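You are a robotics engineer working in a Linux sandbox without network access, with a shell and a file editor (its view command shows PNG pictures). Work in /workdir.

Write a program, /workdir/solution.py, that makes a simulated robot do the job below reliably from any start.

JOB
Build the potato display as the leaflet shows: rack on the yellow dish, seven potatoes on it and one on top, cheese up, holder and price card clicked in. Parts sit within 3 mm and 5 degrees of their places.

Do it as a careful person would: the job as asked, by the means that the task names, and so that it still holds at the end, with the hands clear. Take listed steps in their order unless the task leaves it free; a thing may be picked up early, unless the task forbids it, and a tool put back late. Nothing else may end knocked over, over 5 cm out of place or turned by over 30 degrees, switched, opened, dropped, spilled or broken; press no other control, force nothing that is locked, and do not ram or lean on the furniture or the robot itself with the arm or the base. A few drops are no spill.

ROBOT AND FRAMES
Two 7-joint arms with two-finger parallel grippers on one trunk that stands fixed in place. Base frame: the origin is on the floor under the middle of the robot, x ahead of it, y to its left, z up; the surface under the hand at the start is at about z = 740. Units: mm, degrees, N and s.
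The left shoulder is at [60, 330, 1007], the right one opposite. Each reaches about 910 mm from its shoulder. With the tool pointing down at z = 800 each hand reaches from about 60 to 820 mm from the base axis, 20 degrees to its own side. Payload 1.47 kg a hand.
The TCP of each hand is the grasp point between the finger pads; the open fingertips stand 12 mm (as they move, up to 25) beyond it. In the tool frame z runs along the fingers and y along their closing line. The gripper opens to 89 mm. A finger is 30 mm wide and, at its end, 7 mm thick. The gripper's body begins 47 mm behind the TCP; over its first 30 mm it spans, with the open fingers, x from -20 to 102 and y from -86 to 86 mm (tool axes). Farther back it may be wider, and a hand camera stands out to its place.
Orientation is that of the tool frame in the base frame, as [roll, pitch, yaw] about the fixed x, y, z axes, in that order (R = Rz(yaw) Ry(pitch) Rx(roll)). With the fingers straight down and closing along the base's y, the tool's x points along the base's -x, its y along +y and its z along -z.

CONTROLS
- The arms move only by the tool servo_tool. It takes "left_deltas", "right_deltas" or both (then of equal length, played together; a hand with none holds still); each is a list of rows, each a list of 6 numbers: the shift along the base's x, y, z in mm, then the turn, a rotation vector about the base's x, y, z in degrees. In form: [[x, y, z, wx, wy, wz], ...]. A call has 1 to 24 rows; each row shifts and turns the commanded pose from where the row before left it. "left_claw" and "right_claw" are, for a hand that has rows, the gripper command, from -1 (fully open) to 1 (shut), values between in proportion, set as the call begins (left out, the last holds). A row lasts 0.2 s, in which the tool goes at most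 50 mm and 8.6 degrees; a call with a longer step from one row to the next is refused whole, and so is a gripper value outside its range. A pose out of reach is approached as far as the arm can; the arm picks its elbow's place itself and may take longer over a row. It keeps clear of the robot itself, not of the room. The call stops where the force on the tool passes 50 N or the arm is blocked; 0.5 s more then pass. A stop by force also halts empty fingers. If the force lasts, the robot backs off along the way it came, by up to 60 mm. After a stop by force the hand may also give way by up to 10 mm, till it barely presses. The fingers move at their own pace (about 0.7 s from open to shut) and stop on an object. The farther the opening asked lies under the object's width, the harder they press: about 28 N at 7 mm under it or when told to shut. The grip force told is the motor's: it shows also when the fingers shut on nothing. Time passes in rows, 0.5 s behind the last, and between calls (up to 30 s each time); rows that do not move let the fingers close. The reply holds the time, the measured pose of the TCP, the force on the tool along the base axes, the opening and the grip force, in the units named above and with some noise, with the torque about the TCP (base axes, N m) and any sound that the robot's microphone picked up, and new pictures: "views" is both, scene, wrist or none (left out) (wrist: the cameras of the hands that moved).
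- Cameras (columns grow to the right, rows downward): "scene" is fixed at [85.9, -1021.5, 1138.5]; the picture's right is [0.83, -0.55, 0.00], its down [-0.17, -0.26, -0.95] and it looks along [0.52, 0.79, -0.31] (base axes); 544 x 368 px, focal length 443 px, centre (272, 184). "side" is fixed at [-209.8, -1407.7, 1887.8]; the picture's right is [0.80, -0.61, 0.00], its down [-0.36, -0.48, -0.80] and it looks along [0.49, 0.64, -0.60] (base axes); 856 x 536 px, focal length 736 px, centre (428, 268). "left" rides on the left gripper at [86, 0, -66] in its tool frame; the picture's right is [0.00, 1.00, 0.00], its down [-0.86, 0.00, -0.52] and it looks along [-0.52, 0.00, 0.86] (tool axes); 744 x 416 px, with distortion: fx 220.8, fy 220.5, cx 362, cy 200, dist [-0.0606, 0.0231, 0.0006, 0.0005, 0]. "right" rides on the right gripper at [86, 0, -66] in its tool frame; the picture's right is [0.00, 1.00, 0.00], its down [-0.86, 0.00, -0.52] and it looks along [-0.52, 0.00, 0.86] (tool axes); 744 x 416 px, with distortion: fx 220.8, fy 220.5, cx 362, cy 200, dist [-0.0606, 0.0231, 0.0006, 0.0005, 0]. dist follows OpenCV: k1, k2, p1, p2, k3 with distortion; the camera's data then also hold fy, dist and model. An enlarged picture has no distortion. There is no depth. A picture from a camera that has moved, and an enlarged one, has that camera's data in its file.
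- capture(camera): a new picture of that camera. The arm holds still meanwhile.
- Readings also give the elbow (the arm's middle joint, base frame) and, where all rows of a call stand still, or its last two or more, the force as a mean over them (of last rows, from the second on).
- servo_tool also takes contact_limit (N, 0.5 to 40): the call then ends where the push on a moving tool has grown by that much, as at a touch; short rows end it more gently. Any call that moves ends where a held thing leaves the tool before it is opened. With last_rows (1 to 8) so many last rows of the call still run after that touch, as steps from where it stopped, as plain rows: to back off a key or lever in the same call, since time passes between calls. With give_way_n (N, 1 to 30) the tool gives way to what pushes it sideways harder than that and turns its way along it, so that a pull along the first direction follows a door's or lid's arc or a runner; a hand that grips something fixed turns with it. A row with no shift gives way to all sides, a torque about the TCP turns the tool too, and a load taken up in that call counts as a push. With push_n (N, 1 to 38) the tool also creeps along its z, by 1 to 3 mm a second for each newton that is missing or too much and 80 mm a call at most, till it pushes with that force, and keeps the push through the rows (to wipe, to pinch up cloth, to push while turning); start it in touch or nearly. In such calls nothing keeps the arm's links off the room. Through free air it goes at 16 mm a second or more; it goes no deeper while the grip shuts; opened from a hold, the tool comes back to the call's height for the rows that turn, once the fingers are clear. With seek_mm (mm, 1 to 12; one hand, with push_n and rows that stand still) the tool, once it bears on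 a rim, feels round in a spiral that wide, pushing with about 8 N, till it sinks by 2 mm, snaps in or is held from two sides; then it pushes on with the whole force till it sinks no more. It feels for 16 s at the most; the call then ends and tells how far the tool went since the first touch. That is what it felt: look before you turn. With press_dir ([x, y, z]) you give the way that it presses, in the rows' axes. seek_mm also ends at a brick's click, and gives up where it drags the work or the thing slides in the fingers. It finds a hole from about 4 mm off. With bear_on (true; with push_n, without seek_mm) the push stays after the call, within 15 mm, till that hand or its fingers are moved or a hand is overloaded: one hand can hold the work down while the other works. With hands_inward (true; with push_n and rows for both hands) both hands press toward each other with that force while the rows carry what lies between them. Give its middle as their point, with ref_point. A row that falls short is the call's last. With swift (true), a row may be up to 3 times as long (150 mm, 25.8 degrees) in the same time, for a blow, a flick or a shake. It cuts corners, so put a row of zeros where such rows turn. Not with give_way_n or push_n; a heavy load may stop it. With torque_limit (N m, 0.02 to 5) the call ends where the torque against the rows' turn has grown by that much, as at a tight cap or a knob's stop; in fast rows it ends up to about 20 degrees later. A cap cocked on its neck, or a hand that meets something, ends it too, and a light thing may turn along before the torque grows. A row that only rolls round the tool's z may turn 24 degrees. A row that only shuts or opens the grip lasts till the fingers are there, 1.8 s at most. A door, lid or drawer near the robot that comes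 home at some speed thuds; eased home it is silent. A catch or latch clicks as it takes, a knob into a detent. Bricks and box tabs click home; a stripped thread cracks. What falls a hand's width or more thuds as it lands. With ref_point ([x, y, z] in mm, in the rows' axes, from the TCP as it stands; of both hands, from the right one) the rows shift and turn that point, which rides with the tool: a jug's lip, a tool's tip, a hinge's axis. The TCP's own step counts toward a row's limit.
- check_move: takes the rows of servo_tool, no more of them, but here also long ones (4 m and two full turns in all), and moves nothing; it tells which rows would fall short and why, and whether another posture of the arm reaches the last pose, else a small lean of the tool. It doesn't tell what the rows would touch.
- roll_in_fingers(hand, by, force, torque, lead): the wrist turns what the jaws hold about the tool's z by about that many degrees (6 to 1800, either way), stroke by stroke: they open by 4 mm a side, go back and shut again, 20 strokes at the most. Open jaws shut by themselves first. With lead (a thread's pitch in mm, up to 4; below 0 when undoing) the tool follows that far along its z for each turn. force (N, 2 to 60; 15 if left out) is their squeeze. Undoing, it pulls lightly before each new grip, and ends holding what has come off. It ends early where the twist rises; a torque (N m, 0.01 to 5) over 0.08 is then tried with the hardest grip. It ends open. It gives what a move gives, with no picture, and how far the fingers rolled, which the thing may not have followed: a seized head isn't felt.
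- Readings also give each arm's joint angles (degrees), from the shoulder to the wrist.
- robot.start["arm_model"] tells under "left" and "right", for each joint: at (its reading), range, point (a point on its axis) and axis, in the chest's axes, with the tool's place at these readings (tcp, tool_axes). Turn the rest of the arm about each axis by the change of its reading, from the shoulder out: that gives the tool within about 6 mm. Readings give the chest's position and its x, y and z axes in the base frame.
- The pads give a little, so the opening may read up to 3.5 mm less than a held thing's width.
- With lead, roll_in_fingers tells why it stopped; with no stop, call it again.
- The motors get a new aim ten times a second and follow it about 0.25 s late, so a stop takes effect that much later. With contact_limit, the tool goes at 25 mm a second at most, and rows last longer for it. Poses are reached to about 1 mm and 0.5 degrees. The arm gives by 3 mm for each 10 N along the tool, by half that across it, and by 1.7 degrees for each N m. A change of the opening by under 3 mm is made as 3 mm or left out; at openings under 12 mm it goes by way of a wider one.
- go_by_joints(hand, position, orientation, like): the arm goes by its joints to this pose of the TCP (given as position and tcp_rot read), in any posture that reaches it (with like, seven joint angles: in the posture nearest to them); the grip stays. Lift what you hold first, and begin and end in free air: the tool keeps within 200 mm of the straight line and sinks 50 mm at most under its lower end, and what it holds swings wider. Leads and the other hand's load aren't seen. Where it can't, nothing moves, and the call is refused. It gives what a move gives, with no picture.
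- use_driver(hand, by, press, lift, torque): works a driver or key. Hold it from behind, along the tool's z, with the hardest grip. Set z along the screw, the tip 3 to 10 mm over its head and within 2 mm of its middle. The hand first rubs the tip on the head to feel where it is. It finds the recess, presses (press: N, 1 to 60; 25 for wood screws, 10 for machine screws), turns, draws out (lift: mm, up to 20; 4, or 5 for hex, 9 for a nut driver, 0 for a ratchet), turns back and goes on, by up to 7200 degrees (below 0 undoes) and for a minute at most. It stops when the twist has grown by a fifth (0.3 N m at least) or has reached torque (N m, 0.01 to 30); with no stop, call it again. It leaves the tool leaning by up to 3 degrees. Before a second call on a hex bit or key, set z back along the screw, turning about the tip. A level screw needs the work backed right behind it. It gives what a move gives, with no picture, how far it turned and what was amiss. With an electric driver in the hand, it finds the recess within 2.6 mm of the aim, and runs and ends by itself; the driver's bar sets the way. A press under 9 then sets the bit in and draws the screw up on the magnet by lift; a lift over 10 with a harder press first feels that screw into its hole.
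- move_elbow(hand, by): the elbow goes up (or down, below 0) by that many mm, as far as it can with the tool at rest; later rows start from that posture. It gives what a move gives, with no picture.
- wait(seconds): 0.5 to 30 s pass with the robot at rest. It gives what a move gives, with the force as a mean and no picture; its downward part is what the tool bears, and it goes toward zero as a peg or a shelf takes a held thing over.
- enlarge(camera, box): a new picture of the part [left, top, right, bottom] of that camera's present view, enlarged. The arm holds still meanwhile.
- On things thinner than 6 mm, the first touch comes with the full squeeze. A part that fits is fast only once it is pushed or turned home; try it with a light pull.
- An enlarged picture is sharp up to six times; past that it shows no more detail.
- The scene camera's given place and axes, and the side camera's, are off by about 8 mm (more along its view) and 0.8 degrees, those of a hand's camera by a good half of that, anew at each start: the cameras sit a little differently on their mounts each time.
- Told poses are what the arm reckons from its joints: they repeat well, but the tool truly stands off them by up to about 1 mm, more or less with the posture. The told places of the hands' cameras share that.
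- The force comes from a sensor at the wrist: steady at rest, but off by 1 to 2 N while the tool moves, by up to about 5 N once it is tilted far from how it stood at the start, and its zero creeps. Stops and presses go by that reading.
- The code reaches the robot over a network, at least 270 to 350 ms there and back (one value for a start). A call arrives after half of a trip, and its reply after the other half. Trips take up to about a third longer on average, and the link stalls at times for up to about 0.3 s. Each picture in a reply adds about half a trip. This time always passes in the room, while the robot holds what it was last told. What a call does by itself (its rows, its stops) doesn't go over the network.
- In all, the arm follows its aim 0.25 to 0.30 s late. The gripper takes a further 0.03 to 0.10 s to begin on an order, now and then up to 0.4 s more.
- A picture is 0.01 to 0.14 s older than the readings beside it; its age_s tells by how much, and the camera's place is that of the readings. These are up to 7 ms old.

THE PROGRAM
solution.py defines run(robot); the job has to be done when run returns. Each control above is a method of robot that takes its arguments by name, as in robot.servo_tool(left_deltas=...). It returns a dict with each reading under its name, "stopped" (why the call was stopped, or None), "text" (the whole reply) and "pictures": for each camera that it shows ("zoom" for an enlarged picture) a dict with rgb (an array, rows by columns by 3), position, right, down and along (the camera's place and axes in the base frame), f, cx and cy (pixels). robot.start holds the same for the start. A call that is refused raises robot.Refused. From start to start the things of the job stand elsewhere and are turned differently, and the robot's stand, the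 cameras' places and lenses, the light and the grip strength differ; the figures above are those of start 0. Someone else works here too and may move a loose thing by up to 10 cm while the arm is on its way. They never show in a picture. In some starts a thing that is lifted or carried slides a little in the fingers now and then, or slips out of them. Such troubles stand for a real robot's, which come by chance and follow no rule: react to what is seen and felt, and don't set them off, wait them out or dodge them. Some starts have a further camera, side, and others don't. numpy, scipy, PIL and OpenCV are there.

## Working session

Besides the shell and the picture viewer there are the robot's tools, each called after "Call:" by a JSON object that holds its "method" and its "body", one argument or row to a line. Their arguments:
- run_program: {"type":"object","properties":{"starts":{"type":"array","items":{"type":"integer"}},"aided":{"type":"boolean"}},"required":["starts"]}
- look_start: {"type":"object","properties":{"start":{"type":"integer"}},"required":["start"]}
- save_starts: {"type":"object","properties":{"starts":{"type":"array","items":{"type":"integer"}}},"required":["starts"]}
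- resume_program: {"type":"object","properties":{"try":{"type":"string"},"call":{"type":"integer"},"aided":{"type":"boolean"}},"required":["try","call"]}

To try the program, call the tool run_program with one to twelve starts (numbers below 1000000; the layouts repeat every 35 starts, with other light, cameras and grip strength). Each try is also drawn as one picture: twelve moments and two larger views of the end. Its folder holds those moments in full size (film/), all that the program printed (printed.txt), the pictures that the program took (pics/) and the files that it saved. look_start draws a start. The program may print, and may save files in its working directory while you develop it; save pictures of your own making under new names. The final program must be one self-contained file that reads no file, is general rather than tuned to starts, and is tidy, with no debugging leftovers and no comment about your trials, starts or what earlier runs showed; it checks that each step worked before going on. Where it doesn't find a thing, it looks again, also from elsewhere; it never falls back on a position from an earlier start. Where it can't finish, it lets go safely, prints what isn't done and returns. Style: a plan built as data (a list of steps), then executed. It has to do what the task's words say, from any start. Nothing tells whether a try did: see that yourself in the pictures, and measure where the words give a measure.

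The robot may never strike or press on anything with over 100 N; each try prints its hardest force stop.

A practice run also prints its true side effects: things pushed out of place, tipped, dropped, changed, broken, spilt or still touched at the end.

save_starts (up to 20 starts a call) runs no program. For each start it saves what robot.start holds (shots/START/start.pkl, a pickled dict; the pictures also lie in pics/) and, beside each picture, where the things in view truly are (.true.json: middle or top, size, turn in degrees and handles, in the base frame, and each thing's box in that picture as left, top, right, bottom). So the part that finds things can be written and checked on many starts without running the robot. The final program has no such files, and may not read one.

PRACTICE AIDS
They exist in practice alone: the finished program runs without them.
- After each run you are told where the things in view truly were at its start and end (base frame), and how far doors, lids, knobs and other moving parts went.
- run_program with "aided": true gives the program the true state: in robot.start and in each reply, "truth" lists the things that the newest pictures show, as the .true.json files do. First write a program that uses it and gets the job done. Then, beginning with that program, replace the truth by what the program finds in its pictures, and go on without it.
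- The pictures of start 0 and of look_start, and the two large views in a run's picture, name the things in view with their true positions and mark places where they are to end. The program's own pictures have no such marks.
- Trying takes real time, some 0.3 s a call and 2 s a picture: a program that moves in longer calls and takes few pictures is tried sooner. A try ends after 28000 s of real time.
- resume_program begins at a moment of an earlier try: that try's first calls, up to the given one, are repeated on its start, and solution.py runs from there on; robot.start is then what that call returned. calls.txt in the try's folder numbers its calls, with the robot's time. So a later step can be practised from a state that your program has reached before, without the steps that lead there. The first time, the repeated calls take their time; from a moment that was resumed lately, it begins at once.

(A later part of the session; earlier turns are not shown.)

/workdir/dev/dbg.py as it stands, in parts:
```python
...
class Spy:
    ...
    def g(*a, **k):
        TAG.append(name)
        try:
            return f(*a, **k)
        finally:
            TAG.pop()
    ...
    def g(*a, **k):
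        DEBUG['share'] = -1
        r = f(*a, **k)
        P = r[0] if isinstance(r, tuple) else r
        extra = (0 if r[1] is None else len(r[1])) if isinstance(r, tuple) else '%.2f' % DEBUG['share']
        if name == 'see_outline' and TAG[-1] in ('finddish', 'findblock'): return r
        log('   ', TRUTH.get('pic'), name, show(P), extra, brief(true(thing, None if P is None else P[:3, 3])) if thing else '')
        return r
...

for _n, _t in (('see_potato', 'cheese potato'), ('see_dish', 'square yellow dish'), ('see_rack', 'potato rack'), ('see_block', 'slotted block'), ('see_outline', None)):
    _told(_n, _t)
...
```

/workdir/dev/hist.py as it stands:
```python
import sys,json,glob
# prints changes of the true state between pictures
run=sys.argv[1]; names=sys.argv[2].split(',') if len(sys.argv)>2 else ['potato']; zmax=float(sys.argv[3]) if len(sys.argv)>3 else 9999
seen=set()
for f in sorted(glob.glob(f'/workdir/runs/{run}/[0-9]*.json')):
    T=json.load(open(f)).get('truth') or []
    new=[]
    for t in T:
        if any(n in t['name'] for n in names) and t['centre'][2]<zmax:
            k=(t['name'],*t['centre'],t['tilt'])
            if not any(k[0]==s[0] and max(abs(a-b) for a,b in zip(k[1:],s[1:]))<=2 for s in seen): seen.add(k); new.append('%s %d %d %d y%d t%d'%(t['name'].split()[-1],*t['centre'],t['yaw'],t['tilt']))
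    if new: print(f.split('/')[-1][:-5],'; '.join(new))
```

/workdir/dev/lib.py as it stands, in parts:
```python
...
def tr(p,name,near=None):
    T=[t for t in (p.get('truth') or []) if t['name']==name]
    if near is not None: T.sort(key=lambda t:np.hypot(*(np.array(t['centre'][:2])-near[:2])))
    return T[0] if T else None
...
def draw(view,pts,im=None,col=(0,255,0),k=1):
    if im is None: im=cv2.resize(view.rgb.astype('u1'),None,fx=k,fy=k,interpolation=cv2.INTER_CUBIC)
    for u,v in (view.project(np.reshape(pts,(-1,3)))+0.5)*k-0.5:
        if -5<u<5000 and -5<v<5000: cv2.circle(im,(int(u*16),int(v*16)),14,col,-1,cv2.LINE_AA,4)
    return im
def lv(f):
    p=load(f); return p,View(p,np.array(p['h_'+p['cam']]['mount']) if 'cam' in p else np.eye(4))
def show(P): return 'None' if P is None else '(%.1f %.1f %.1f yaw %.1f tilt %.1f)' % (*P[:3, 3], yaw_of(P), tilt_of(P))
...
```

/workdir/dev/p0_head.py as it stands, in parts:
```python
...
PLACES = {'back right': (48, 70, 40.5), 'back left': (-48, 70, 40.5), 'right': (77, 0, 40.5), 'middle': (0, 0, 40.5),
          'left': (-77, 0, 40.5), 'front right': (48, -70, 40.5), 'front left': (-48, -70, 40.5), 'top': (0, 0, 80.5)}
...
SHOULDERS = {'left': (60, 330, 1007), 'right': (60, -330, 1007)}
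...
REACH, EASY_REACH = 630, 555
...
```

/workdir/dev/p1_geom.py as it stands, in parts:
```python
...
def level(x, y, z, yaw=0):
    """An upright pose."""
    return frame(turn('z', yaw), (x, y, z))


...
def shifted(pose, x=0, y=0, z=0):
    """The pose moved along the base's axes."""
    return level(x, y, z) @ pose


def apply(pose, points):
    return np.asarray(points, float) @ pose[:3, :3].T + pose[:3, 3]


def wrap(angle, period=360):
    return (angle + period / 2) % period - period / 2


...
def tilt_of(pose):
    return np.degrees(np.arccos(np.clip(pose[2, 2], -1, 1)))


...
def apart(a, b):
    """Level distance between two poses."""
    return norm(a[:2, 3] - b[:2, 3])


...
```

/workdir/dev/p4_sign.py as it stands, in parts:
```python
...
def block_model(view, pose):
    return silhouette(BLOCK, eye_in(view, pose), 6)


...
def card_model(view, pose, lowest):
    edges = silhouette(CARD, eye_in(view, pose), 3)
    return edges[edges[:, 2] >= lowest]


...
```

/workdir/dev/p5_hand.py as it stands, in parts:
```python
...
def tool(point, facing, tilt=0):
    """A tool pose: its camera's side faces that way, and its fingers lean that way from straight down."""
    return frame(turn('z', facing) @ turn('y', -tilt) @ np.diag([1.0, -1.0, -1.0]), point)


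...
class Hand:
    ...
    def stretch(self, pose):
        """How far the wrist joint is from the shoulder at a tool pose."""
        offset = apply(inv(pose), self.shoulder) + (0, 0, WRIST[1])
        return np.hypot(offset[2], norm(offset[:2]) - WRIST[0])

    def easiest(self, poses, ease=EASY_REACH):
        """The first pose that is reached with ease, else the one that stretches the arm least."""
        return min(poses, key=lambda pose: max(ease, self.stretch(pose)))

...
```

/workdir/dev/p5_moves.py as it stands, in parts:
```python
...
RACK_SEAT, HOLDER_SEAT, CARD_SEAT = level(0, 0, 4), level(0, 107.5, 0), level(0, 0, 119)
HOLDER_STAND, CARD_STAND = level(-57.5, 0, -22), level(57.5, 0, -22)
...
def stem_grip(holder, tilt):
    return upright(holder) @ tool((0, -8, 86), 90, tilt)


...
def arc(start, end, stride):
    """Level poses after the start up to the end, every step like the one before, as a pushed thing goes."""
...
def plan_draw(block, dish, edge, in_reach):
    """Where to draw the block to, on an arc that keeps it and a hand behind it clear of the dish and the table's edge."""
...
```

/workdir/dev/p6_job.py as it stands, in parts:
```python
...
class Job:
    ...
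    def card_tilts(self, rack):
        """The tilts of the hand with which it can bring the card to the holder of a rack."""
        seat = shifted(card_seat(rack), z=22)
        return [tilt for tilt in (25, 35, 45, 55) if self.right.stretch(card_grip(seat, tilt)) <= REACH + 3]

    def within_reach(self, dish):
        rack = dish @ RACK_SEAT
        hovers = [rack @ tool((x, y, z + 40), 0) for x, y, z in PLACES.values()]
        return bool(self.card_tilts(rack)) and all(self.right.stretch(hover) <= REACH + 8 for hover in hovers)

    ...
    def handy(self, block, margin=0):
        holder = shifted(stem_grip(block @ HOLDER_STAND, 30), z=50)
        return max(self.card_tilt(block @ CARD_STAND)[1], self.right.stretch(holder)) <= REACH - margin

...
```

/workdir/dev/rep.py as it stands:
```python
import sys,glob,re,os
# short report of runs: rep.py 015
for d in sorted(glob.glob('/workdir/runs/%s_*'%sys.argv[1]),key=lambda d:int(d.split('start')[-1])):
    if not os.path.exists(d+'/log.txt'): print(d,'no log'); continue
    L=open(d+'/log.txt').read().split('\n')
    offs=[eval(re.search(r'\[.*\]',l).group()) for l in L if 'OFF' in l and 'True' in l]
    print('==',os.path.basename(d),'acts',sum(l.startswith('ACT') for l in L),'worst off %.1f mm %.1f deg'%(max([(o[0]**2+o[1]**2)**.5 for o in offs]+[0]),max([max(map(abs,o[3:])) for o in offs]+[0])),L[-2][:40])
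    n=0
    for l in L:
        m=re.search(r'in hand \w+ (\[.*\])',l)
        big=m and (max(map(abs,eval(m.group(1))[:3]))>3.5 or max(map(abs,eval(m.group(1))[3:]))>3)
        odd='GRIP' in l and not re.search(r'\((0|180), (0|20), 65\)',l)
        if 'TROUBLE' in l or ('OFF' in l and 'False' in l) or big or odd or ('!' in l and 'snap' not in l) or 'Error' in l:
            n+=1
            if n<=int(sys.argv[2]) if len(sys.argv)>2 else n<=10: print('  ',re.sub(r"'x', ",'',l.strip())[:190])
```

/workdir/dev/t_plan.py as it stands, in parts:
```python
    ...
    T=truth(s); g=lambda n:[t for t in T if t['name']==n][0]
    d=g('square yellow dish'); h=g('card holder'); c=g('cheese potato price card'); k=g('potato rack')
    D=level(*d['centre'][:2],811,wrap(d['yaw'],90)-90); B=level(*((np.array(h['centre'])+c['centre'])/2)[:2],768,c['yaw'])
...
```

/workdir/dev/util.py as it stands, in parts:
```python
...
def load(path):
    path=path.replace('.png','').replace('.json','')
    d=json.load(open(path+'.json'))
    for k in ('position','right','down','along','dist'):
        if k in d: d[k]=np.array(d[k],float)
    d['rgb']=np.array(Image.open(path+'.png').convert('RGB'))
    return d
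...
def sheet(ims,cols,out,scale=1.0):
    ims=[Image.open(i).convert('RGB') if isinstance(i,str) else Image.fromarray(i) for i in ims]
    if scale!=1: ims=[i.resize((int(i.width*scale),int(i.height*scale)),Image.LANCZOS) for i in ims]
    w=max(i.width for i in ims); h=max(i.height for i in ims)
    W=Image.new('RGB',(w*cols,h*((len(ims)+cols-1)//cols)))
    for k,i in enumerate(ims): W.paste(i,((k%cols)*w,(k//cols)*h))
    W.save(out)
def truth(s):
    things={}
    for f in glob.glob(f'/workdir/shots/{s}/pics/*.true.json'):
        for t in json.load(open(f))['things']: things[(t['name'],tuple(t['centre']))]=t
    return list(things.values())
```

```bash
cd /workdir/dev; python3 rep.py 017 12
```

```text
== 017_start1 acts 17 worst off 1.6 mm 0.5 deg real 424 s
   in hand rack [1.0, -0.1, -6.2, -0.2, -1.2, 0.4]
   OFF potatosits [-1.2, -0.9, -0.8, -0.4, -0.3, -0.1] False
   in hand holder [-0.2, 2.7, -6.9, 1.8, 0.1, -0.4]
   ! #716 lineupcard 1029s l [549.2, -66.5, 1052.9] [-0.2, 0.2, 0.3] 88.7 [18, 20, 25, 83, -7, 64, 175] WRIST
   ! #717 lineupcard 1030s l [549.1, -66.2, 1052.5] [-0.1, 0.0, 0.1] 88.7 [18, 20, 25, 83, -7, 64, 174] WRIST
== 017_start4 acts 16 worst off 1.1 mm 0.5 deg real 395 s
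   in hand potato [0.9, 0.6, -1.2, -3.1, 1.7, -3.7]
   GRIP (701.9 74.0 782.5 yaw 10.3 tilt 0.3) left (0, 35, 65)
   ! #596 drawblock 863s r [646.1, -408.2, 832.7] [0.4, -0.3, 0.2] 12.2 [-33, 24, 23, 126, -17, 3, 1] WRIST
   ! #598 drawblock 867s r [617.7, -408.7, 846.3] [-0.1, -0.7, 0.0] 35.8 [-40, 18, 29, 132, -15, 3, -1] WRIST
   ! #611 takeholder 884s r [614.5, -410.2, 844.0] [0.1, -0.8, 0.2] 44.5 [-42, 18, 32, 133, -1, 3, -19] WRIST
   ! #614 takeholder 888s r [645.8, -407.1, 832.4] [0.1, -0.2, 0.3] 44.5 [-34, 24, 25, 126, -4, 4, -15] WRIST
   ! #615 takeholder 890s r [645.7, -407.6, 832.1] [0.1, -0.8, 0.4] 12.2 [-33, 24, 24, 126, -4, 4, -15] WRIST
   ! #664 lineupcard 965s l [544.4, -94.7, 1056.7] [0.6, -1.2, -0.7] 89.0 [27, 22, 17, 79, -5, 65, 173] WRIST
== 017_start5 acts 21 worst off 1.4 mm 0.7 deg real 449 s
   in hand potato [0.7, -0.4, -0.8, -2.7, 1.6, -3.4]
   in hand potato [0.4, -0.3, -1.1, -2.6, 1.3, -3.5]
   TROUBLE #642 ['setcard'] the card is not seen in the block
   ! #663 setcard 995s r [725.1, -312.4, 1023.4] [0.5, 0.0, 0.0] 1.6 [-15, 61, 20, 21, 18, 103, -93] right hand out of reach, approached as far as the arm can: row 9 (row 9: the arm is stretche
   ! #666 setcard 998s r [724.4, -310.5, 1025.8] [0.0, 0.0, 0.0] 1.6 [-15, 61, 20, 22, 18, 103, -94] right hand out of reach, approached as far as the arm can: row 1 (row 1: the arm is stretche
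   ! #669 setcard 1002s r [724.2, -307.4, 1027.5] [0.2, -0.1, 0.1] 1.6 [-16, 59, 22, 25, 16, 102, -93] right hand out of reach, approached as far as the arm can: row 1 (row 1: the arm is stretc
   ! #683 cardsits 1030s l [556.5, -57.1, 1052.7] [-0.4, -1.0, 0.1] 88.8 [-7, 29, 60, 83, -27, 67, -175] WRIST
   ! #684 cardsits 1031s l [556.2, -57.0, 1051.3] [-0.3, -0.4, 0.1] 88.8 [-7, 29, 60, 83, -26, 67, -175] WRIST
   ! #704 setcard 1068s r [721.8, -314.3, 1024.5] [-0.1, -0.3, 0.3] 1.9 [-20, 57, 32, 32, 8, 98, -93] right hand out of reach, approached as far as the arm can: row 10 (row 10: the arm is stret
   ! #707 setcard 1071s r [721.9, -312.3, 1026.3] [-0.1, 0.1, -0.1] 1.9 [-16, 63, 31, 19, 7, 105, -92] right hand out of reach, approached as far as the arm can: row 1 (row 1: the arm is stretc
   ! #710 setcard 1074s r [721.6, -309.9, 1027.3] [0.1, 0.0, 0.4] 1.9 [-16, 64, 31, 18, 7, 105, -92] right hand out of reach, approached as far as the arm can: row 1 (row 1: the arm is stretche
   ! #718 recover 1090s r [682.5, -537.3, 824.1] [-0.6, 0.0, 1.3] 1.9 [-48, 55, 30, 70, 10, 66, -104] stopped in row 14 (right hand): the force on the tool changed by as much as was asked; the 
== 017_start6 acts 18 worst off 1.2 mm 0.5 deg real 480 s
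   OFF racksits [-1.3, 0.9, 0.1, -0.0, -0.1, -0.1] False
   ! #199 setpotato 294s r [521.0, 166.7, 869.1] [-0.8, -0.4, -0.3] 38.8 [32, 52, 28, 61, -23, 73, 59] stopped in row 5 (right hand): the held thing left the tool; the commanded pose is now the
   TROUBLE #199 ['setpotato'] the right hand was stopped
   in hand potato [1.0, 0.3, -1.5, -4.2, 2.0, -6.2]
   GRIP (721.1 85.3 782.2 yaw 6.4 tilt 0.3) left (0, 35, 65)
   GRIP (517.7 250.0 782.7 yaw 2.6 tilt 0.1) left (270, 0, 82)
   GRIP (547.0 212.3 771.2 yaw 151.0 tilt 72.9) left (0, -10, 86)
   ! #717 moveaside 1037s l [523.6, 86.1, 790.2] [1.3, -1.0, -0.8] 66.5 [12, 20, 20, 132, -117, 29, 138] WRIST
   ! #718 moveaside 1040s l [523.8, 86.7, 778.6] [1.2, -0.8, -0.7] 66.5 [12, 22, 20, 131, -119, 30, 140] WRIST
   ! #720 moveaside 1042s l [523.6, 87.8, 823.0] [1.5, -0.7, -0.7] 79.2 [11, 15, 20, 133, -111, 26, 131] WRIST
   ! #839 lineupcard 1235s l [507.1, -95.8, 1053.4] [-0.3, -0.5, -0.7] 88.8 [-5, 28, 62, 86, -25, 66, -175] WRIST
== 017_start7 acts 23 worst off 0.8 mm 0.7 deg real 471 s
   TROUBLE #76 ['setrack'] the rack is not where it was
   OFF racksits [-0.5, 1.1, 0.3, -0.2, -0.3, -0.1] False
   ! #689 drawblock 1011s r [829.4, -297.4, 831.0] [0.8, -0.2, -0.5] 11.9 [43, 67, -56, 86, -31, 1, 93] WRIST
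   ! #690 drawblock 1013s r [829.5, -297.5, 830.9] [0.2, 0.1, -0.5] 35.7 [43, 67, -55, 86, -31, 1, 93] WRIST
   ! #691 drawblock 1014s r [805.4, -284.1, 844.8] [0.2, -0.1, -0.3] 35.7 [49, 64, -59, 93, -32, 0, 94] WRIST
   TROUBLE #744 ['setcard'] the block is not where it was
   TROUBLE #757 ['setcard'] the block is not where it was
   TROUBLE #770 ['setcard'] the block is not where it was
   ! #793 setcard 1170s r [739.2, -298.7, 1028.2] [0.4, 0.4, -0.5] 2.0 [-21, 67, 32, 21, 26, 100, -92] right hand out of reach, approached as far as the arm can: row 8 (row 8: the arm is stretc
   ! #796 setcard 1173s r [738.9, -298.5, 1029.3] [0.4, 0.4, -0.6] 2.0 [-21, 67, 32, 22, 26, 100, -92] right hand out of reach, approached as far as the arm can: row 1 (row 1: the arm is stretc
   ! #799 setcard 1177s r [738.5, -298.1, 1030.3] [0.4, 0.5, -0.7] 2.0 [-21, 67, 32, 21, 26, 101, -92] right hand out of reach, approached as far as the arm can: row 1 (row 1: the arm is stretc
   ! #812 cardsits 1202s l [574.4, -56.6, 1052.5] [-0.5, -0.7, -0.1] 88.7 [14, 24, 29, 79, -10, 65, 175] WRIST
== 017_start10 acts 19 worst off 1.7 mm 0.6 deg real 430 s
   OFF racksits [0.9, 1.6, 0.3, -0.2, -0.3, 0.6] False
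   TROUBLE #227 ['setpotato', 'fetchpotato', 'takepotato'] the potato is not where it was
   OFF potatosits [1.1, -1.0, -0.2, 0.0, -0.1, 0.0] False
   ! #741 lineupcard 1073s l [586.9, -87.5, 1054.1] [0.2, 0.1, -0.3] 88.7 [5, 39, 54, 66, -31, 74, -175] WRIST
== 017_start12 acts 18 worst off 1.3 mm 0.5 deg real 444 s
   OFF racksits [-0.4, 1.4, 0.0, -0.2, -0.2, -0.3] False
   OFF racksits [-1.2, 0.8, 0.1, -0.2, -0.2, -0.4] False
   ! #620 takepotato 868s l [716.1, 146.4, 823.6] [0.6, 0.6, 0.2] 64.8 [28, 54, -22, 63, 19, 66, -174] WRIST
   ! #623 takepotato 871s l [715.3, 147.8, 802.8] [0.4, 1.1, -0.5] 64.8 [28, 55, -21, 64, 19, 64, -175] WRIST
   ! #624 takepotato 872s l [715.5, 147.6, 803.2] [0.6, 1.1, -0.5] 64.8 [28, 55, -21, 64, 19, 64, -174] WRIST
   ! #627 takepotato 876s l [714.9, 145.9, 779.5] [0.7, 0.5, -0.4] 64.8 [28, 57, -20, 65, 19, 61, -174] WRIST
   ! #629 moveaside 880s l [714.3, 146.4, 859.3] [0.7, 0.9, -1.6] 52.3 [28, 52, -23, 61, 18, 70, -173] WRIST
   ! #704 takeholder 997s r [668.2, -345.3, 843.5] [-1.1, -0.3, -0.9] 43.9 [1, 23, -2, 123, 4, 5, -3] WRIST
   ! #758 lineupcard 1084s l [431.9, -51.6, 1053.9] [0.4, 1.0, -1.1] 88.8 [136, -19, -82, 108, -20, 61, -175] WRIST
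== 017_start14 acts 18 worst off 1.6 mm 0.4 deg real 422 s
   TROUBLE #339 ['setpotato', 'fetchpotato', 'takepotato'] the potato is not where it was
   ! #636 drawblock 905s r [824.7, -412.5, 831.2] [0.7, 0.5, -0.3] 12.0 [-31, 55, 29, 87, -18, 2, -15] WRIST
   ! #638 drawblock 908s r [797.1, -418.0, 844.6] [-0.4, 0.0, -0.8] 36.0 [-35, 49, 31, 95, -19, 0, -14] WRIST
   ! #718 lineupcard 1034s l [572.8, -103.6, 1054.5] [0.0, -0.4, 0.1] 88.8 [23, 30, 24, 68, -11, 69, 175] WRIST
   ! #719 lineupcard 1035s l [572.6, -103.2, 1054.6] [0.2, -0.3, 0.0] 88.8 [23, 30, 25, 69, -11, 69, 175] WRIST
   ! #747 cardsits 1070s l [572.6, -103.2, 1054.6] [0.2, -0.2, -0.1] 88.8 [23, 30, 24, 69, -11, 69, 175] WRIST
```

```bash
cd /workdir/runs; sed -n '/DONE holder clicked/,$p' 017_start5/log.txt | head -24 | cut -c1-200; echo; sed -n '/DONE potato on top/,$p' 017_start7/log.txt | head -52 | cut -c1-170; cd ../dev; python3 hist.py 017_start7 "cheese potato" | tail -12 | cut -c1-200
```

```text
DONE holder clicked in #639 958s
ACT price card clicked in #639 958s R [8, 12, 11, 100, -12, 49, 26] [171, -303, 1282]
    118_findblock_rz see_block (702.5 -483.3 768.0 yaw -108.5 tilt 0.0) 0.51 T(703 -482 754 yaw -109 tilt 0)
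    118_findblock_rz see_outline None 0.47 
  TROUBLE #642 ['x', 'setcard'] the card is not seen in the block
ACT price card clicked in #646 970s R [-15, 13, -2, 95, 4, 62, -18] [174, -362, 1280]
    119_findblock_rz see_block (702.6 -483.1 768.0 yaw -108.5 tilt 0.0) 0.56 T(703 -482 754 yaw -109 tilt 0)
    119_findblock_rz see_outline (699.9 -483.7 746.0 yaw -108.9 tilt 0.0) 0.51 
    120_setcard_rw see_outline (702.2 -482.1 768.0 yaw -108.7 tilt 0.0) 0.62 
    ! #663 setcard 995s r [725.1, -312.4, 1023.4] [0.5, 0.0, 0.0] 1.6 [-15, 61, 20, 21, 18, 103, -93] right hand out of reach, approached as far as the arm can: row 9 (row 9: the arm is stretched; sho
    ! #666 setcard 998s r [724.4, -310.5, 1025.8] [0.0, 0.0, 0.0] 1.6 [-15, 61, 20, 22, 18, 103, -94] right hand out of reach, approached as far as the arm can: row 1 (row 1: the arm is stretched; sho
    ! #669 setcard 1002s r [724.2, -307.4, 1027.5] [0.2, -0.1, 0.1] 1.6 [-16, 59, 22, 25, 16, 102, -93] right hand out of reach, approached as far as the arm can: row 1 (row 1: the arm is stretched; s
    ! #683 cardsits 1030s l [556.5, -57.1, 1052.7] [-0.4, -1.0, 0.1] 88.8 [-7, 29, 60, 83, -27, 67, -175] WRIST
    ! #684 cardsits 1031s l [556.2, -57.0, 1051.3] [-0.3, -0.4, 0.1] 88.8 [-7, 29, 60, 83, -26, 67, -175] WRIST
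    121_cardsits_lz see_outline (714.7 -149.7 816.0 yaw -85.1 tilt 0.4) 0.94 
    121_cardsits_lz see_outline None 0.10 
ACT price card clicked in #685 1031s R [-34, 42, 13, 60, 26, 83, -99] [261, -451, 1190]
    122_findblock_rz see_block (701.0 -482.7 768.0 yaw -108.9 tilt 0.0) 0.54 T(701 -482 754 yaw -109 tilt 0)
    122_findblock_rz see_outline (682.2 -536.4 746.0 yaw -109.1 tilt 0.0) 1.00 
    123_setcard_rw see_outline (700.8 -482.1 768.0 yaw -109.0 tilt 0.0) 0.49 
    ! #704 setcard 1068s r [721.8, -314.3, 1024.5] [-0.1, -0.3, 0.3] 1.9 [-20, 57, 32, 32, 8, 98, -93] right hand out of reach, approached as far as the arm can: row 10 (row 10: the arm is stretched; 
    ! #707 setcard 1071s r [721.9, -312.3, 1026.3] [-0.1, 0.1, -0.1] 1.9 [-16, 63, 31, 19, 7, 105, -92] right hand out of reach, approached as far as the arm can: row 1 (row 1: the arm is stretched; s
    ! #710 setcard 1074s r [721.6, -309.9, 1027.3] [0.1, 0.0, 0.4] 1.9 [-16, 64, 31, 18, 7, 105, -92] right hand out of reach, approached as far as the arm can: row 1 (row 1: the arm is stretched; sho
    ! #718 recover 1090s r [682.5, -537.3, 824.1] [-0.6, 0.0, 1.3] 1.9 [-48, 55, 30, 70, 10, 66, -104] stopped in row 14 (right hand): the force on the tool changed by as much as was asked; the comman

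DONE potato on top #676 988s
    129_findblock_rz see_block (870.2 -367.8 768.0 yaw -122.5 tilt 0.0) 0.90 T(871 -368 754 yaw -123 tilt 0)
ACT block within reach #682 996s R [-9, 13, 6, 107, 1, 29, -3] [177, -342, 1280]
    129_findblock_rz see_outline (899.4 -318.2 746.0 yaw -122.4 tilt 0.0) 0.87 
    130_takeholder_rw see_outline (900.6 -318.1 746.0 yaw -122.4 tilt 0.0) 0.99 
    ! #689 drawblock 1011s r [829.4, -297.4, 831.0] [0.8, -0.2, -0.5] 11.9 [43, 67, -56, 86, -31, 1, 93] WRIST
    ! #690 drawblock 1013s r [829.5, -297.5, 830.9] [0.2, 0.1, -0.5] 35.7 [43, 67, -55, 86, -31, 1, 93] WRIST
    ! #691 drawblock 1014s r [805.4, -284.1, 844.8] [0.2, -0.1, -0.3] 35.7 [49, 64, -59, 93, -32, 0, 94] WRIST
    131_findblock_rz see_block (812.2 -353.7 768.0 yaw -115.8 tilt 0.0) 0.73 T(813 -353 754 yaw -116 tilt 0)
DONE block within reach #696 1022s
ACT holder clicked in #696 1022s R [-4, 15, 2, 98, 1, 46, -2] [188, -337, 1276]
    132_finddish_rz see_dish (625.2 -148.5 811.0 yaw -88.3 tilt 0.0) 0.86 T(626 -149 776 yaw -88 tilt 0)
    132_finddish_rz see_rack (625.4 -148.2 814.9 yaw -88.2 tilt 0.5) 0.69 T(626 -148 820 yaw -88 tilt 0)
    133_findblock_rz see_block (812.3 -353.8 768.0 yaw -115.7 tilt 0.0) 0.66 T(813 -353 754 yaw -116 tilt 0)
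    133_findblock_rz see_outline (838.2 -301.0 746.0 yaw -116.5 tilt 0.0) 0.94 
    134_takeholder_rw see_outline (838.6 -301.2 746.0 yaw -116.4 tilt 0.0) 0.83 
    136_lineupholder_rz see_outline (704.0 -192.8 872.5 yaw -88.4 tilt 0.1) 0.77 
    in hand holder [-0.3, -0.0, 0.1, -0.1, 0.1, -0.1]
    137_lineupholder_rw see_rack (625.5 -148.3 814.9 yaw -88.2 tilt 0.5) 0.85 T(626 -148 820 yaw -88 tilt 0)
    137_lineupholder_rw see_outline (733.2 -144.7 844.5 yaw -87.9 tilt 0.1) 0.72 
    ! #727 clickin 1067s r [725.9, -146.0, 900.4] [-2.2, -1.4, 7.2] 11.9 [18, 30, -2, 100, -16, 22, 28] heard: snap
    138_finddish_rz see_dish (625.2 -148.4 811.0 yaw -88.3 tilt 0.0) 0.86 T(626 -149 776 yaw -88 tilt 0)
    138_finddish_rz see_rack (625.4 -148.0 814.8 yaw -88.2 tilt 0.7) 0.69 T(626 -148 820 yaw -88 tilt 0)
    139_holdersits_rz see_outline (733.4 -145.1 815.3 yaw -87.8 tilt 0.0) 1.00 
    OFF holdersits [0.4, 0.5, 0.4, 0.0, 0.0, 0.4] True
DONE holder clicked in #737 1080s
ACT price card clicked in #737 1080s R [18, 16, 2, 94, -9, 51, 24] [186, -289, 1273]
    140_findblock_rz see_block (813.0 -352.8 768.0 yaw -115.7 tilt 0.0) 0.80 T(814 -352 754 yaw -116 tilt 0)
    140_findblock_rz see_outline (788.3 -403.6 746.0 yaw -116.1 tilt 0.0) 1.00 
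    141_setcard_rw see_outline (816.1 -346.5 768.0 yaw -116.0 tilt 0.0) 0.43 
  TROUBLE #744 ['x', 'setcard'] the block is not where it was
ACT price card clicked in #750 1100s R [-34, 53, 23, 54, 38, 73, -95] [290, -458, 1146]
    142_findblock_rz see_block (813.0 -352.5 768.0 yaw -115.7 tilt 0.0) 0.81 T(814 -352 754 yaw -116 tilt 0)
    142_findblock_rz see_outline (788.2 -403.4 746.0 yaw -116.1 tilt 0.0) 1.00 
    143_setcard_rw see_outline (816.4 -346.6 768.0 yaw -115.9 tilt 0.0) 0.34 
  TROUBLE #757 ['x', 'setcard'] the block is not where it was
ACT price card clicked in #763 1121s R [-33, 53, 23, 54, 39, 73, -95] [290, -457, 1147]
    144_findblock_rz see_block (813.1 -353.0 768.0 yaw -115.8 tilt 0.0) 0.81 T(814 -352 754 yaw -116 tilt 0)
    144_findblock_rz see_outline (788.4 -403.9 746.0 yaw -116.1 tilt 0.0) 1.00 
    145_setcard_rw see_outline (815.4 -347.8 768.0 yaw -115.9 tilt 0.0) 0.46 
  TROUBLE #770 ['x', 'setcard'] the block is not where it was
ACT price card clicked in #776 1142s R [-34, 53, 25, 54, 37, 73, -94] [289, -461, 1146]
    146_findblock_rz see_block (813.0 -352.8 768.0 yaw -115.7 tilt 0.0) 0.86 T(814 -352 754 yaw -116 tilt 0)
    146_findblock_rz see_outline (788.3 -403.7 746.0 yaw -116.1 tilt 0.0) 1.00 
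    147_setcard_rw see_outline (815.1 -348.6 768.0 yaw -116.0 tilt 0.0) 0.42 
    ! #793 setcard 1170s r [739.2, -298.7, 1028.2] [0.4, 0.4, -0.5] 2.0 [-21, 67, 32, 21, 26, 100, -92] right hand out of reach, approached as far as the arm can: row 8 (
    ! #796 setcard 1173s r [738.9, -298.5, 1029.3] [0.4, 0.4, -0.6] 2.0 [-21, 67, 32, 22, 26, 100, -92] right hand out of reach, approached as far as the arm can: row 1 (
    ! #799 setcard 1177s r [738.5, -298.1, 1030.3] [0.4, 0.5, -0.7] 2.0 [-21, 67, 32, 21, 26, 101, -92] right hand out of reach, approached as far as the arm can: row 1 (
    ! #812 cardsits 1202s l [574.4, -56.6, 1052.5] [-0.5, -0.7, -0.1] 88.7 [14, 24, 29, 79, -10, 65, 175] WRIST
    148_cardsits_lz see_outline (733.4 -144.5 814.7 yaw -87.8 tilt 0.5) 0.89 
    148_cardsits_lz see_outline None 0.09 
ACT price card clicked in #814 1203s R [-38, 54, 31, 56, 32, 71, -94] [284, -469, 1145]
063_setpotato_rw potato 624 -148 880 y-88 t0
065_finddish_rz potato 625 -147 835 y-88 t0
075_setpotato_rw potato 621 -71 879 y-88 t0
077_finddish_rz potato 622 -70 835 y-89 t0
087_setpotato_rw potato 555 -197 880 y-88 t1
089_finddish_rz potato 555 -197 835 y-89 t0
100_setpotato_rw potato 552 -101 879 y-88 t0
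102_finddish_rz potato 553 -102 835 y-88 t0
124_setpotato_rw potato 623 -146 919 y-89 t0
126_finddish_rz potato 624 -148 874 y-88 t0
131_findblock_rz potato 686 -187 835 y-106 t0; card 788 -405 781 y-116 t0
156_findblock_rz card 836 -422 781 y-123 t0
```

View /workdir/runs/017_start6/film.png

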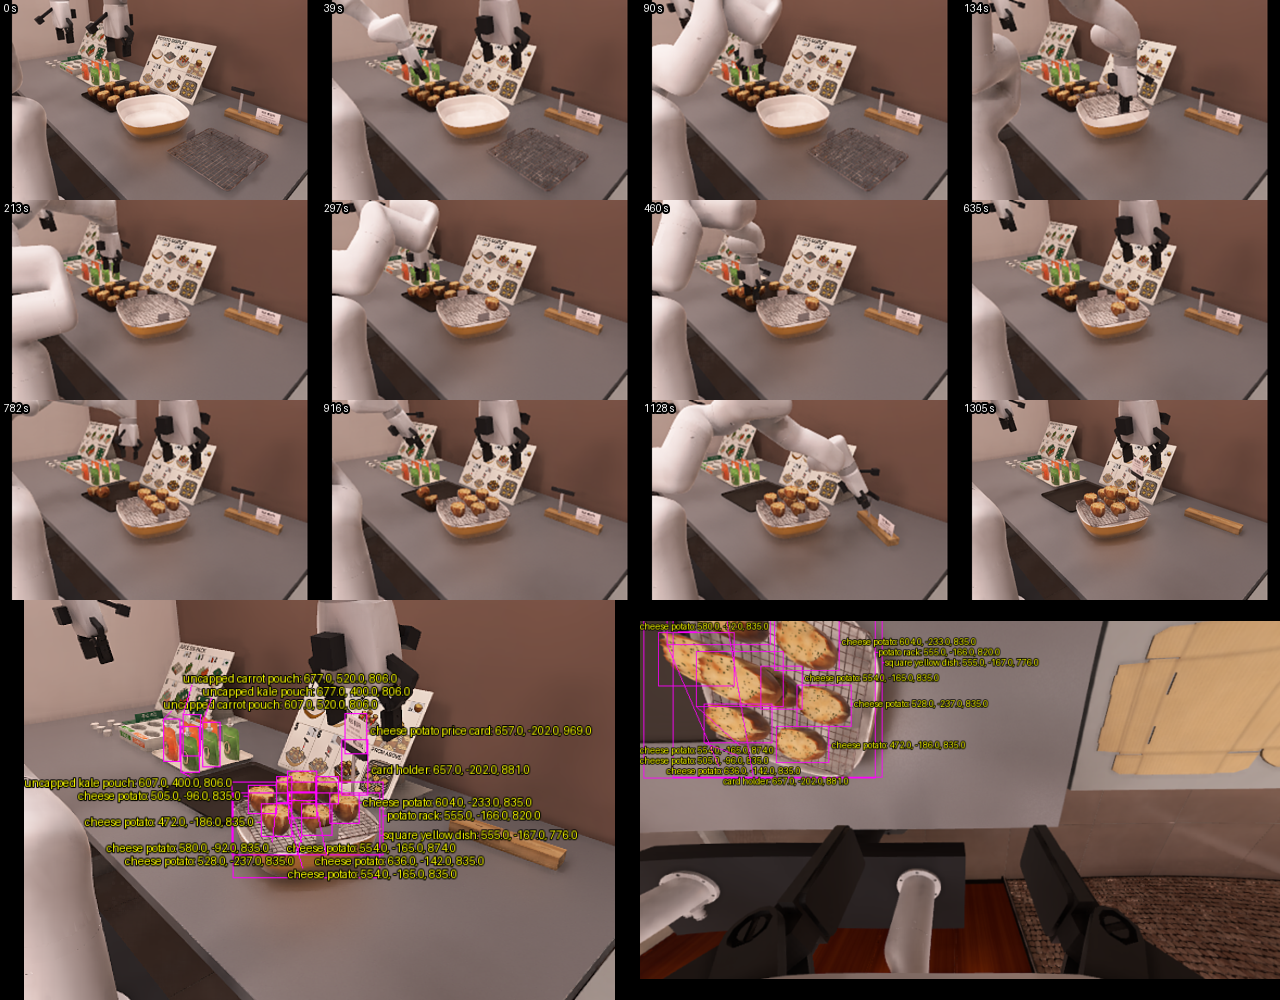

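```bash
cd /workdir/dev; ls ../runs/017_start7/film | head -20; cat kin.py; python3 - <<'E'
import pickle
s=pickle.load(open('../shots/0/start.pkl','rb'))
m=s['arm_model']['right']
for k,v in m.items(): print(k,v)
E
grep -n "returnblock\|drawblock" ../runs/017_start7/trace.txt | cut -c1-170
```

```text
00_0s.png
01_53s.png
02_91s.png
03_149s.png
04_207s.png
05_322s.png
06_449s.png
07_649s.png
08_758s.png
09_938s.png
10_1097s.png
11_1310s.png
import numpy as np, pickle
from scipy.spatial.transform import Rotation as Rot
from scipy.optimize import least_squares
def Rz(a): return Rot.from_euler('z',a,degrees=True).as_matrix()
def tool(psi,tilt=0,az=0):
    ax=np.array([-np.sin(np.radians(az)),np.cos(np.radians(az)),0])
    return Rot.from_rotvec(-tilt*ax,degrees=True).as_matrix()@Rz(psi)@np.diag([1.,-1,-1])
class Arm:
    def __init__(s,start,h):
        m=start['arm_model'][h]; s.at=np.array(m['at']); s.rng=np.array(m['range']); s.pt=np.array(m['point'])+start['chest position']; s.ax=np.array(m['axis']); s.ax/=np.linalg.norm(s.ax,axis=1)[:,None]
        s.tcp=np.array(m['tcp'])+start['chest position']; s.R=np.array(m['tool_axes']).T
    def fk(s,q):
        R=np.eye(3); t=np.zeros(3); P=[];A=[]
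        for i in range(7):
            P.append(R@s.pt[i]+t); A.append(R@s.ax[i])
            Q=Rot.from_rotvec(s.ax[i]*(q[i]-s.at[i]),degrees=True).as_matrix()
            t=t+R@(s.pt[i]-Q@s.pt[i]); R=R@Q
        return R@s.tcp+t,R@s.R,np.array(P),np.array(A)
at [83.28, -19.76, -50.99, 120.72, -15.98, 72.68, -141.17]
range [[-175.0, 175.0], [-116.0, 118.0], [-175.0, 175.0], [-3.0, 181.0], [-175.0, 175.0], [-95.0, 178.0], [-175.0, 175.0]]
point [[60.0, -330.0, 0.0], [60.0, -330.0, 0.0], [48.4, -428.4, 275.7], [92.6, -402.3, 286.9], [377.8, -199.8, 256.1], [377.8, -199.8, 256.1], [437.0, -152.1, 159.1]]
axis [[0.0, 0.0, 1.0], [-0.9931, 0.1171, 0.0], [-0.0396, -0.3358, 0.9411], [-0.5395, 0.7999, 0.2627], [0.7433, 0.5991, -0.2977], [-0.6276, 0.7786, -0.0001], [0.0001, -0.0001, -1.0]]
slides [False, False, False, False, False, False, False]
tcp [437.0, -152.1, 9.3]
tool_axes [[-1.0, -0.0007, -0.0001], [-0.0007, 1.0, -0.0001], [0.0001, -0.0001, -1.0]]
555:689 1011 drawblock r 8 [829.4, -297.4, 831.0] [-179.9, -60.4, -29.4] F [0.8, -0.2, -0.5] w 11.9 [43, 67, -56, 86, -31, 1, 93] None
556:690 1013 drawblock r 2 [829.5, -297.5, 830.9] [-179.9, -60.4, -29.4] F [0.2, 0.1, -0.5] w 35.7 [43, 67, -55, 86, -31, 1, 93] None
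557:691 1014 drawblock r 4 [805.4, -284.1, 844.8] [-179.9, -60.4, -29.4] F [0.2, -0.1, -0.3] w 35.7 [49, 64, -59, 93, -32, 0, 94] None
558:692 1016 drawblock r 4 [805.4, -284.2, 933.6] [-179.9, -60.4, -29.4] F [0.2, -0.1, -0.4] w 35.7 [48, 50, -55, 94, -37, 7, 87] None
559:693 1018 drawblock r 2 [805.5, -283.7, 933.5] [-179.9, -60.4, -29.4] F [0.2, 0.0, -0.4] w 88.4 [48, 50, -55, 94, -36, 7, 87] None
698:857 1286 returnblock r 5 [764.6, -330.1, 990.7] [-179.7, -10.0, -25.8] F [0.2, 0.1, 0.1] w 88.7 [1, 44, 2, 52, -6, 75, 28] None
699:858 1289 returnblock r 8 [764.5, -330.2, 806.3] [-179.9, -10.0, -25.8] F [0.2, 0.5, 0.0] w 88.7 [1, 50, 0, 71, -6, 49, 31] None
700:859 1292 returnblock r 9 [764.5, -329.9, 761.4] [-179.9, -10.0, -25.8] F [0.2, 0.5, -0.4] w 88.7 [1, 55, 0, 72, -6, 45, 31] None
701:860 1295 returnblock r 11 [836.6, -345.8, 761.7] [179.9, -30.1, -32.6] F [-0.1, 0.5, -0.1] w 88.7 [10, 64, -13, 64, -13, 30, 49] None
702:861 1297 returnblock r 2 [823.4, -338.9, 771.0] [179.9, -30.1, -32.5] F [0.3, 0.3, 0.0] w 88.7 [11, 60, -14, 70, -14, 28, 50] None
703:862 1299 returnblock r 6 [823.6, -338.9, 988.9] [179.9, -30.0, -32.5] F [-0.1, 0.4, 0.1] w 88.7 [10, 45, -12, 60, -11, 52, 41] None
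```

```bash
cd /workdir/dev; ls ../runs/017_start6/film; python3 - <<'E'
from PIL import Image
import glob
f=glob.glob('../runs/017_start6/film/10_*')[0]; g=glob.glob('../runs/017_start6/film/03_*')[0]
a=Image.open(f); print(a.size)
w,h=a.size
im=Image.new('RGB',(1300,700))
im.paste(a.crop((int(w*.3),0,w,int(h*.8))).resize((760,int(760*h*.8/(w*.7))),Image.LANCZOS),(0,0))
b=Image.open(g); im.paste(b.crop((int(w*.3),0,int(w*.7),int(h*.75))).resize((540,int(540*h*.75/(w*.4))),Image.LANCZOS),(760,0))
im.save('/tmp/a.png')
E
```

```text
00_0s.png
01_39s.png
02_90s.png
03_134s.png
04_213s.png
05_297s.png
06_460s.png
07_635s.png
08_782s.png
09_916s.png
10_1128s.png
11_1305s.png
(640, 400)
```

View /tmp/a.png

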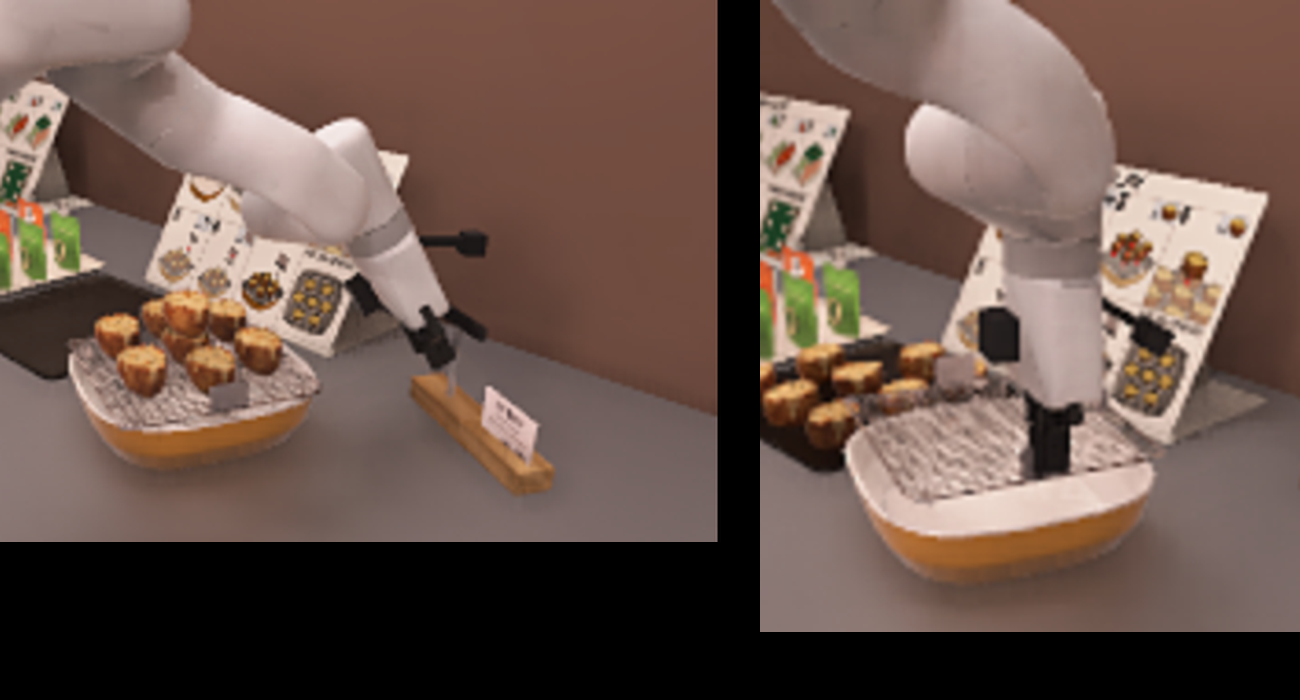

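```bash
cd /workdir/dev; cat > t9.py <<'E'
from lib import *
class H(Hand):
    def __init__(s,n): s.shoulder=np.array(SHOULDERS[n],float)
class J(Job):
    def __init__(s): s.right=H('right')
j=J(); R=j.right
BODY=np.array([(0,55,-55,32),(0,-55,-55,32),(0,0,-70,40),(86,0,-66,25),(-35,0,-115,32),(0,0,-150,42),(0,0,-200,42),(0,0,-260,45)],float)
def clearance(pose,obs):
    sh=apply(inv(pose),R.shoulder)[:2]; sh=sh/norm(sh)
    B=np.r_[BODY,[(*(76*sh),-247,65)]]
    return (norm(apply(pose,B[:,:3])[:,None]-obs[:,:3],axis=-1)-B[:,3:]-obs[:,3]).min()
def world(K,pts): pts=np.array(pts,float); return np.c_[apply(K,pts[:,:3]),pts[:,3]]
TABS=[(117,0,15,22),(-117,0,15,22),(0,108,15,12)]
FULL=TABS+[(x,y,z-18,32) for x,y,z in PLACES.values()]+[(x,108,z,8) for x in (-45,0,45) for z in (120,155,185)]
for s in range(20):
    T=truth(s); g=lambda n:[t for t in T if t['name']==n][0]
    d=g('square yellow dish'); h=g('card holder'); c=g('cheese potato price card'); k=g('potato rack')
    D=level(*d['centre'][:2],811,wrap(d['yaw'],90)-90); B=level(*((np.array(h['centre'])+c['centre'])/2)[:2],768,c['yaw'])
    way=next(w for w in range(0,200,2) if j.within_reach(D@level(0,3-w,0))) if not j.within_reach(D) else 0
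    D=D@level(0,-way,0); j.rack=K=D@RACK_SEAT
    if j.handy(B): print(s,show(D)[:-10],way,show(B)[:-10],'handy'); continue
    W=plan_draw(B,D,k['centre'][1]-140,lambda p:j.handy(p,24))
    G=R.easiest([stem_grip(B@HOLDER_STAND,t) for t in (30,45,60)],REACH-10); t=180-tilt_of(G)
    A=arc(B,W,8)
    if t>35:
        near=[R.stretch(stem_grip(p@HOLDER_STAND,30))<590 for p in A]+[True]; A=A[:near.index(True)+1]
    c1=min(clearance(p@inv(B)@G,world(K,TABS)) for p in [B]+A+[A[-1]@level(0,-28,14)])
    poses=[W@level(0,-14,0),W]+arc(W,B,6); tilts=(10,20,30,40,50)
    first,last=(min(tilts,key=lambda t:max(REACH-15,R.stretch(p@tool((0,-40,-6),90,t)))) for p in (poses[0],B))
    wy=[p@tool((0,-40,-6),90,t) for p,t in zip(poses,np.linspace(first,max(first,last),len(poses)))]
    c2=min(clearance(p,world(K,FULL)) for p in wy)
    c3=min(clearance(shifted(p,z=z),world(K,FULL)) for p in (wy[0],wy[-1]@level(0,0,-15)) for z in range(0,240,20))
    print(s,show(D)[:-10],way,show(B)[:-10],'->',show(W)[:-10],'d %.0f tilt %.0f st %.0f draw %.0f shove %d %d: %.0f %.0f'%(apart(B,W),t,R.stretch(G),c1,first,last,c2,c3),j.card_tilts(K))
E
python3 t9.py
```

```text
0 (575.0 -186.0 811.0 yaw -93.0 0 (802.5 -514.0 768.0 yaw -55.0 -> (660.1 -540.4 768.0 yaw -107.5 d 145 tilt 30 st 566 draw 89 shove 10 30: 119 119 [25, 35, 45, 55]
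1 (597.0 -164.0 811.0 yaw -87.0 0 (842.0 -413.0 768.0 yaw -66.0 -> (727.0 -446.1 768.0 yaw -108.0 d 120 tilt 30 st 575 draw 69 shove 10 20: 70 69 [25, 35, 45, 55]
2 (638.1 -229.6 811.0 yaw -93.0 46 (845.5 -543.5 768.0 yaw -102.0 -> (766.8 -525.4 768.0 yaw -130.0 d 81 tilt 30 st 616 draw 82 shove 10 30: 73 73 [55]
3 (627.0 -176.0 811.0 yaw -91.0 0 (860.0 -467.0 768.0 yaw -104.0 -> (802.7 -449.4 768.0 yaw -125.0 d 60 tilt 45 st 586 draw 56 shove 10 30: 80 81 [45, 55]
4 (589.0 -199.0 811.0 yaw -87.0 0 (834.0 -407.5 768.0 yaw -89.0 -> (655.0 -464.6 768.0 yaw -89.0 d 188 tilt 30 st 576 draw 12 shove 10 20: 40 41 [25, 35, 45, 55]
5 (607.0 -158.0 811.0 yaw -85.0 0 (826.0 -472.0 768.0 yaw -65.0 -> (699.7 -480.8 768.0 yaw -110.5 d 127 tilt 30 st 570 draw 65 shove 10 20: 86 85 [35, 45, 55]
6 (555.0 -167.0 811.0 yaw -110.0 0 (866.5 -439.5 768.0 yaw -85.0 -> (769.8 -421.1 768.0 yaw -120.0 d 98 tilt 30 st 607 draw 104 shove 10 30: 53 53 [25, 35, 45, 55]
7 (626.0 -149.0 811.0 yaw -88.0 0 (870.5 -367.5 768.0 yaw -123.0 -> (810.0 -351.2 768.0 yaw -120.0 d 63 tilt 60 st 615 draw 15 shove 10 30: 33 29 [55]
8 (598.0 -212.0 811.0 yaw -90.0 0 (784.0 -554.0 768.0 yaw -98.0 -> (717.4 -533.6 768.0 yaw -119.0 d 70 tilt 30 st 554 draw 88 shove 10 10: 102 101 [25, 35, 45, 55]
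9 (635.0 -116.0 811.0 yaw -91.0 0 (767.0 -474.0 768.0 yaw -68.0 -> (665.9 -455.4 768.0 yaw -103.0 d 103 tilt 30 st 511 draw 63 shove 10 10: 102 101 [55]
10 (636.0 -175.0 811.0 yaw -92.0 0 (832.0 -454.0 768.0 yaw -109.0 -> (792.3 -444.9 768.0 yaw -123.0 d 41 tilt 30 st 600 draw 83 shove 10 20: 69 69 [45, 55]
11 (579.0 -114.0 811.0 yaw -85.0 0 (849.5 -434.0 768.0 yaw -63.0 -> (723.6 -447.2 768.0 yaw -108.5 d 127 tilt 30 st 586 draw 102 shove 10 30: 118 117 [25, 35, 45, 55]
12 (469.0 -177.0 811.0 yaw -82.0 0 (763.5 -382.0 768.0 yaw -78.0 -> (713.9 -386.3 768.0 yaw -95.5 d 50 tilt 30 st 497 draw 96 shove 10 10: 94 93 [25, 35, 45, 55]
13 (631.0 -143.0 811.0 yaw -92.0 0 (792.0 -420.5 768.0 yaw -95.0 -> (740.2 -425.7 768.0 yaw -110.0 d 52 tilt 30 st 541 draw 64 shove 10 10: 64 63 [45, 55]
14 (618.0 -187.0 811.0 yaw -96.0 0 (896.0 -439.0 768.0 yaw -68.0 -> (682.7 -484.2 768.0 yaw -101.0 d 218 tilt 45 st 598 draw 89 shove 10 50: 64 64 [25, 35, 45, 55]
15 (623.0 -203.0 811.0 yaw -88.0 0 (898.5 -441.0 768.0 yaw -116.0 -> (810.4 -393.7 768.0 yaw -121.0 d 100 tilt 60 st 624 draw 6 shove 10 40: 11 17 [45, 55]
16 (529.0 -212.0 811.0 yaw -103.0 0 (843.0 -438.5 768.0 yaw -68.0 -> (717.1 -478.7 768.0 yaw -113.5 d 132 tilt 30 st 579 draw 104 shove 10 20: 89 89 [25, 35, 45, 55]
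17 (595.0 -209.0 811.0 yaw -86.0 0 (868.5 -349.0 768.0 yaw -54.0 -> (647.6 -497.7 768.0 yaw -93.0 d 266 tilt 30 st 600 draw 24 shove 10 40: 58 61 [25, 35, 45, 55]
18 (597.0 -293.0 811.0 yaw -93.0 0 (826.0 -511.0 768.0 yaw -104.0 -> (771.0 -487.9 768.0 yaw -125.0 d 60 tilt 30 st 593 draw 74 shove 10 20: 25 25 [25, 35, 45, 55]
19 (608.0 -155.0 811.0 yaw -92.0 0 (720.5 -459.0 768.0 yaw -89.0 -> (690.5 -458.0 768.0 yaw -98.0 d 30 tilt 30 st 467 draw 46 shove 10 10: 73 73 [25, 35, 45, 55]
```

```bash
cd /workdir/dev; python3 - <<'E'
from lib import *
ims=[]
for f in ('017_start7/141_setcard_rw','017_start5/119_findblock_rz','017_start5/120_setcard_rw','017_start7/140_findblock_rz'):
    p,v=lv('../runs/'+f); B=np.array(p['job']['block'])
    c=tr(p,'cheese potato price card'); C=level(*c['centre'][:2],746,c['yaw'])
    im=draw(v,apply(B,block_model(v,B)[::2,:3])); 
    ims.append(draw(v,apply(C,card_model(v,C,26)[::3,:3]),im,(255,0,0)))
sheet(ims,2,'/tmp/a.png')
E
```

```text
(no output)
```

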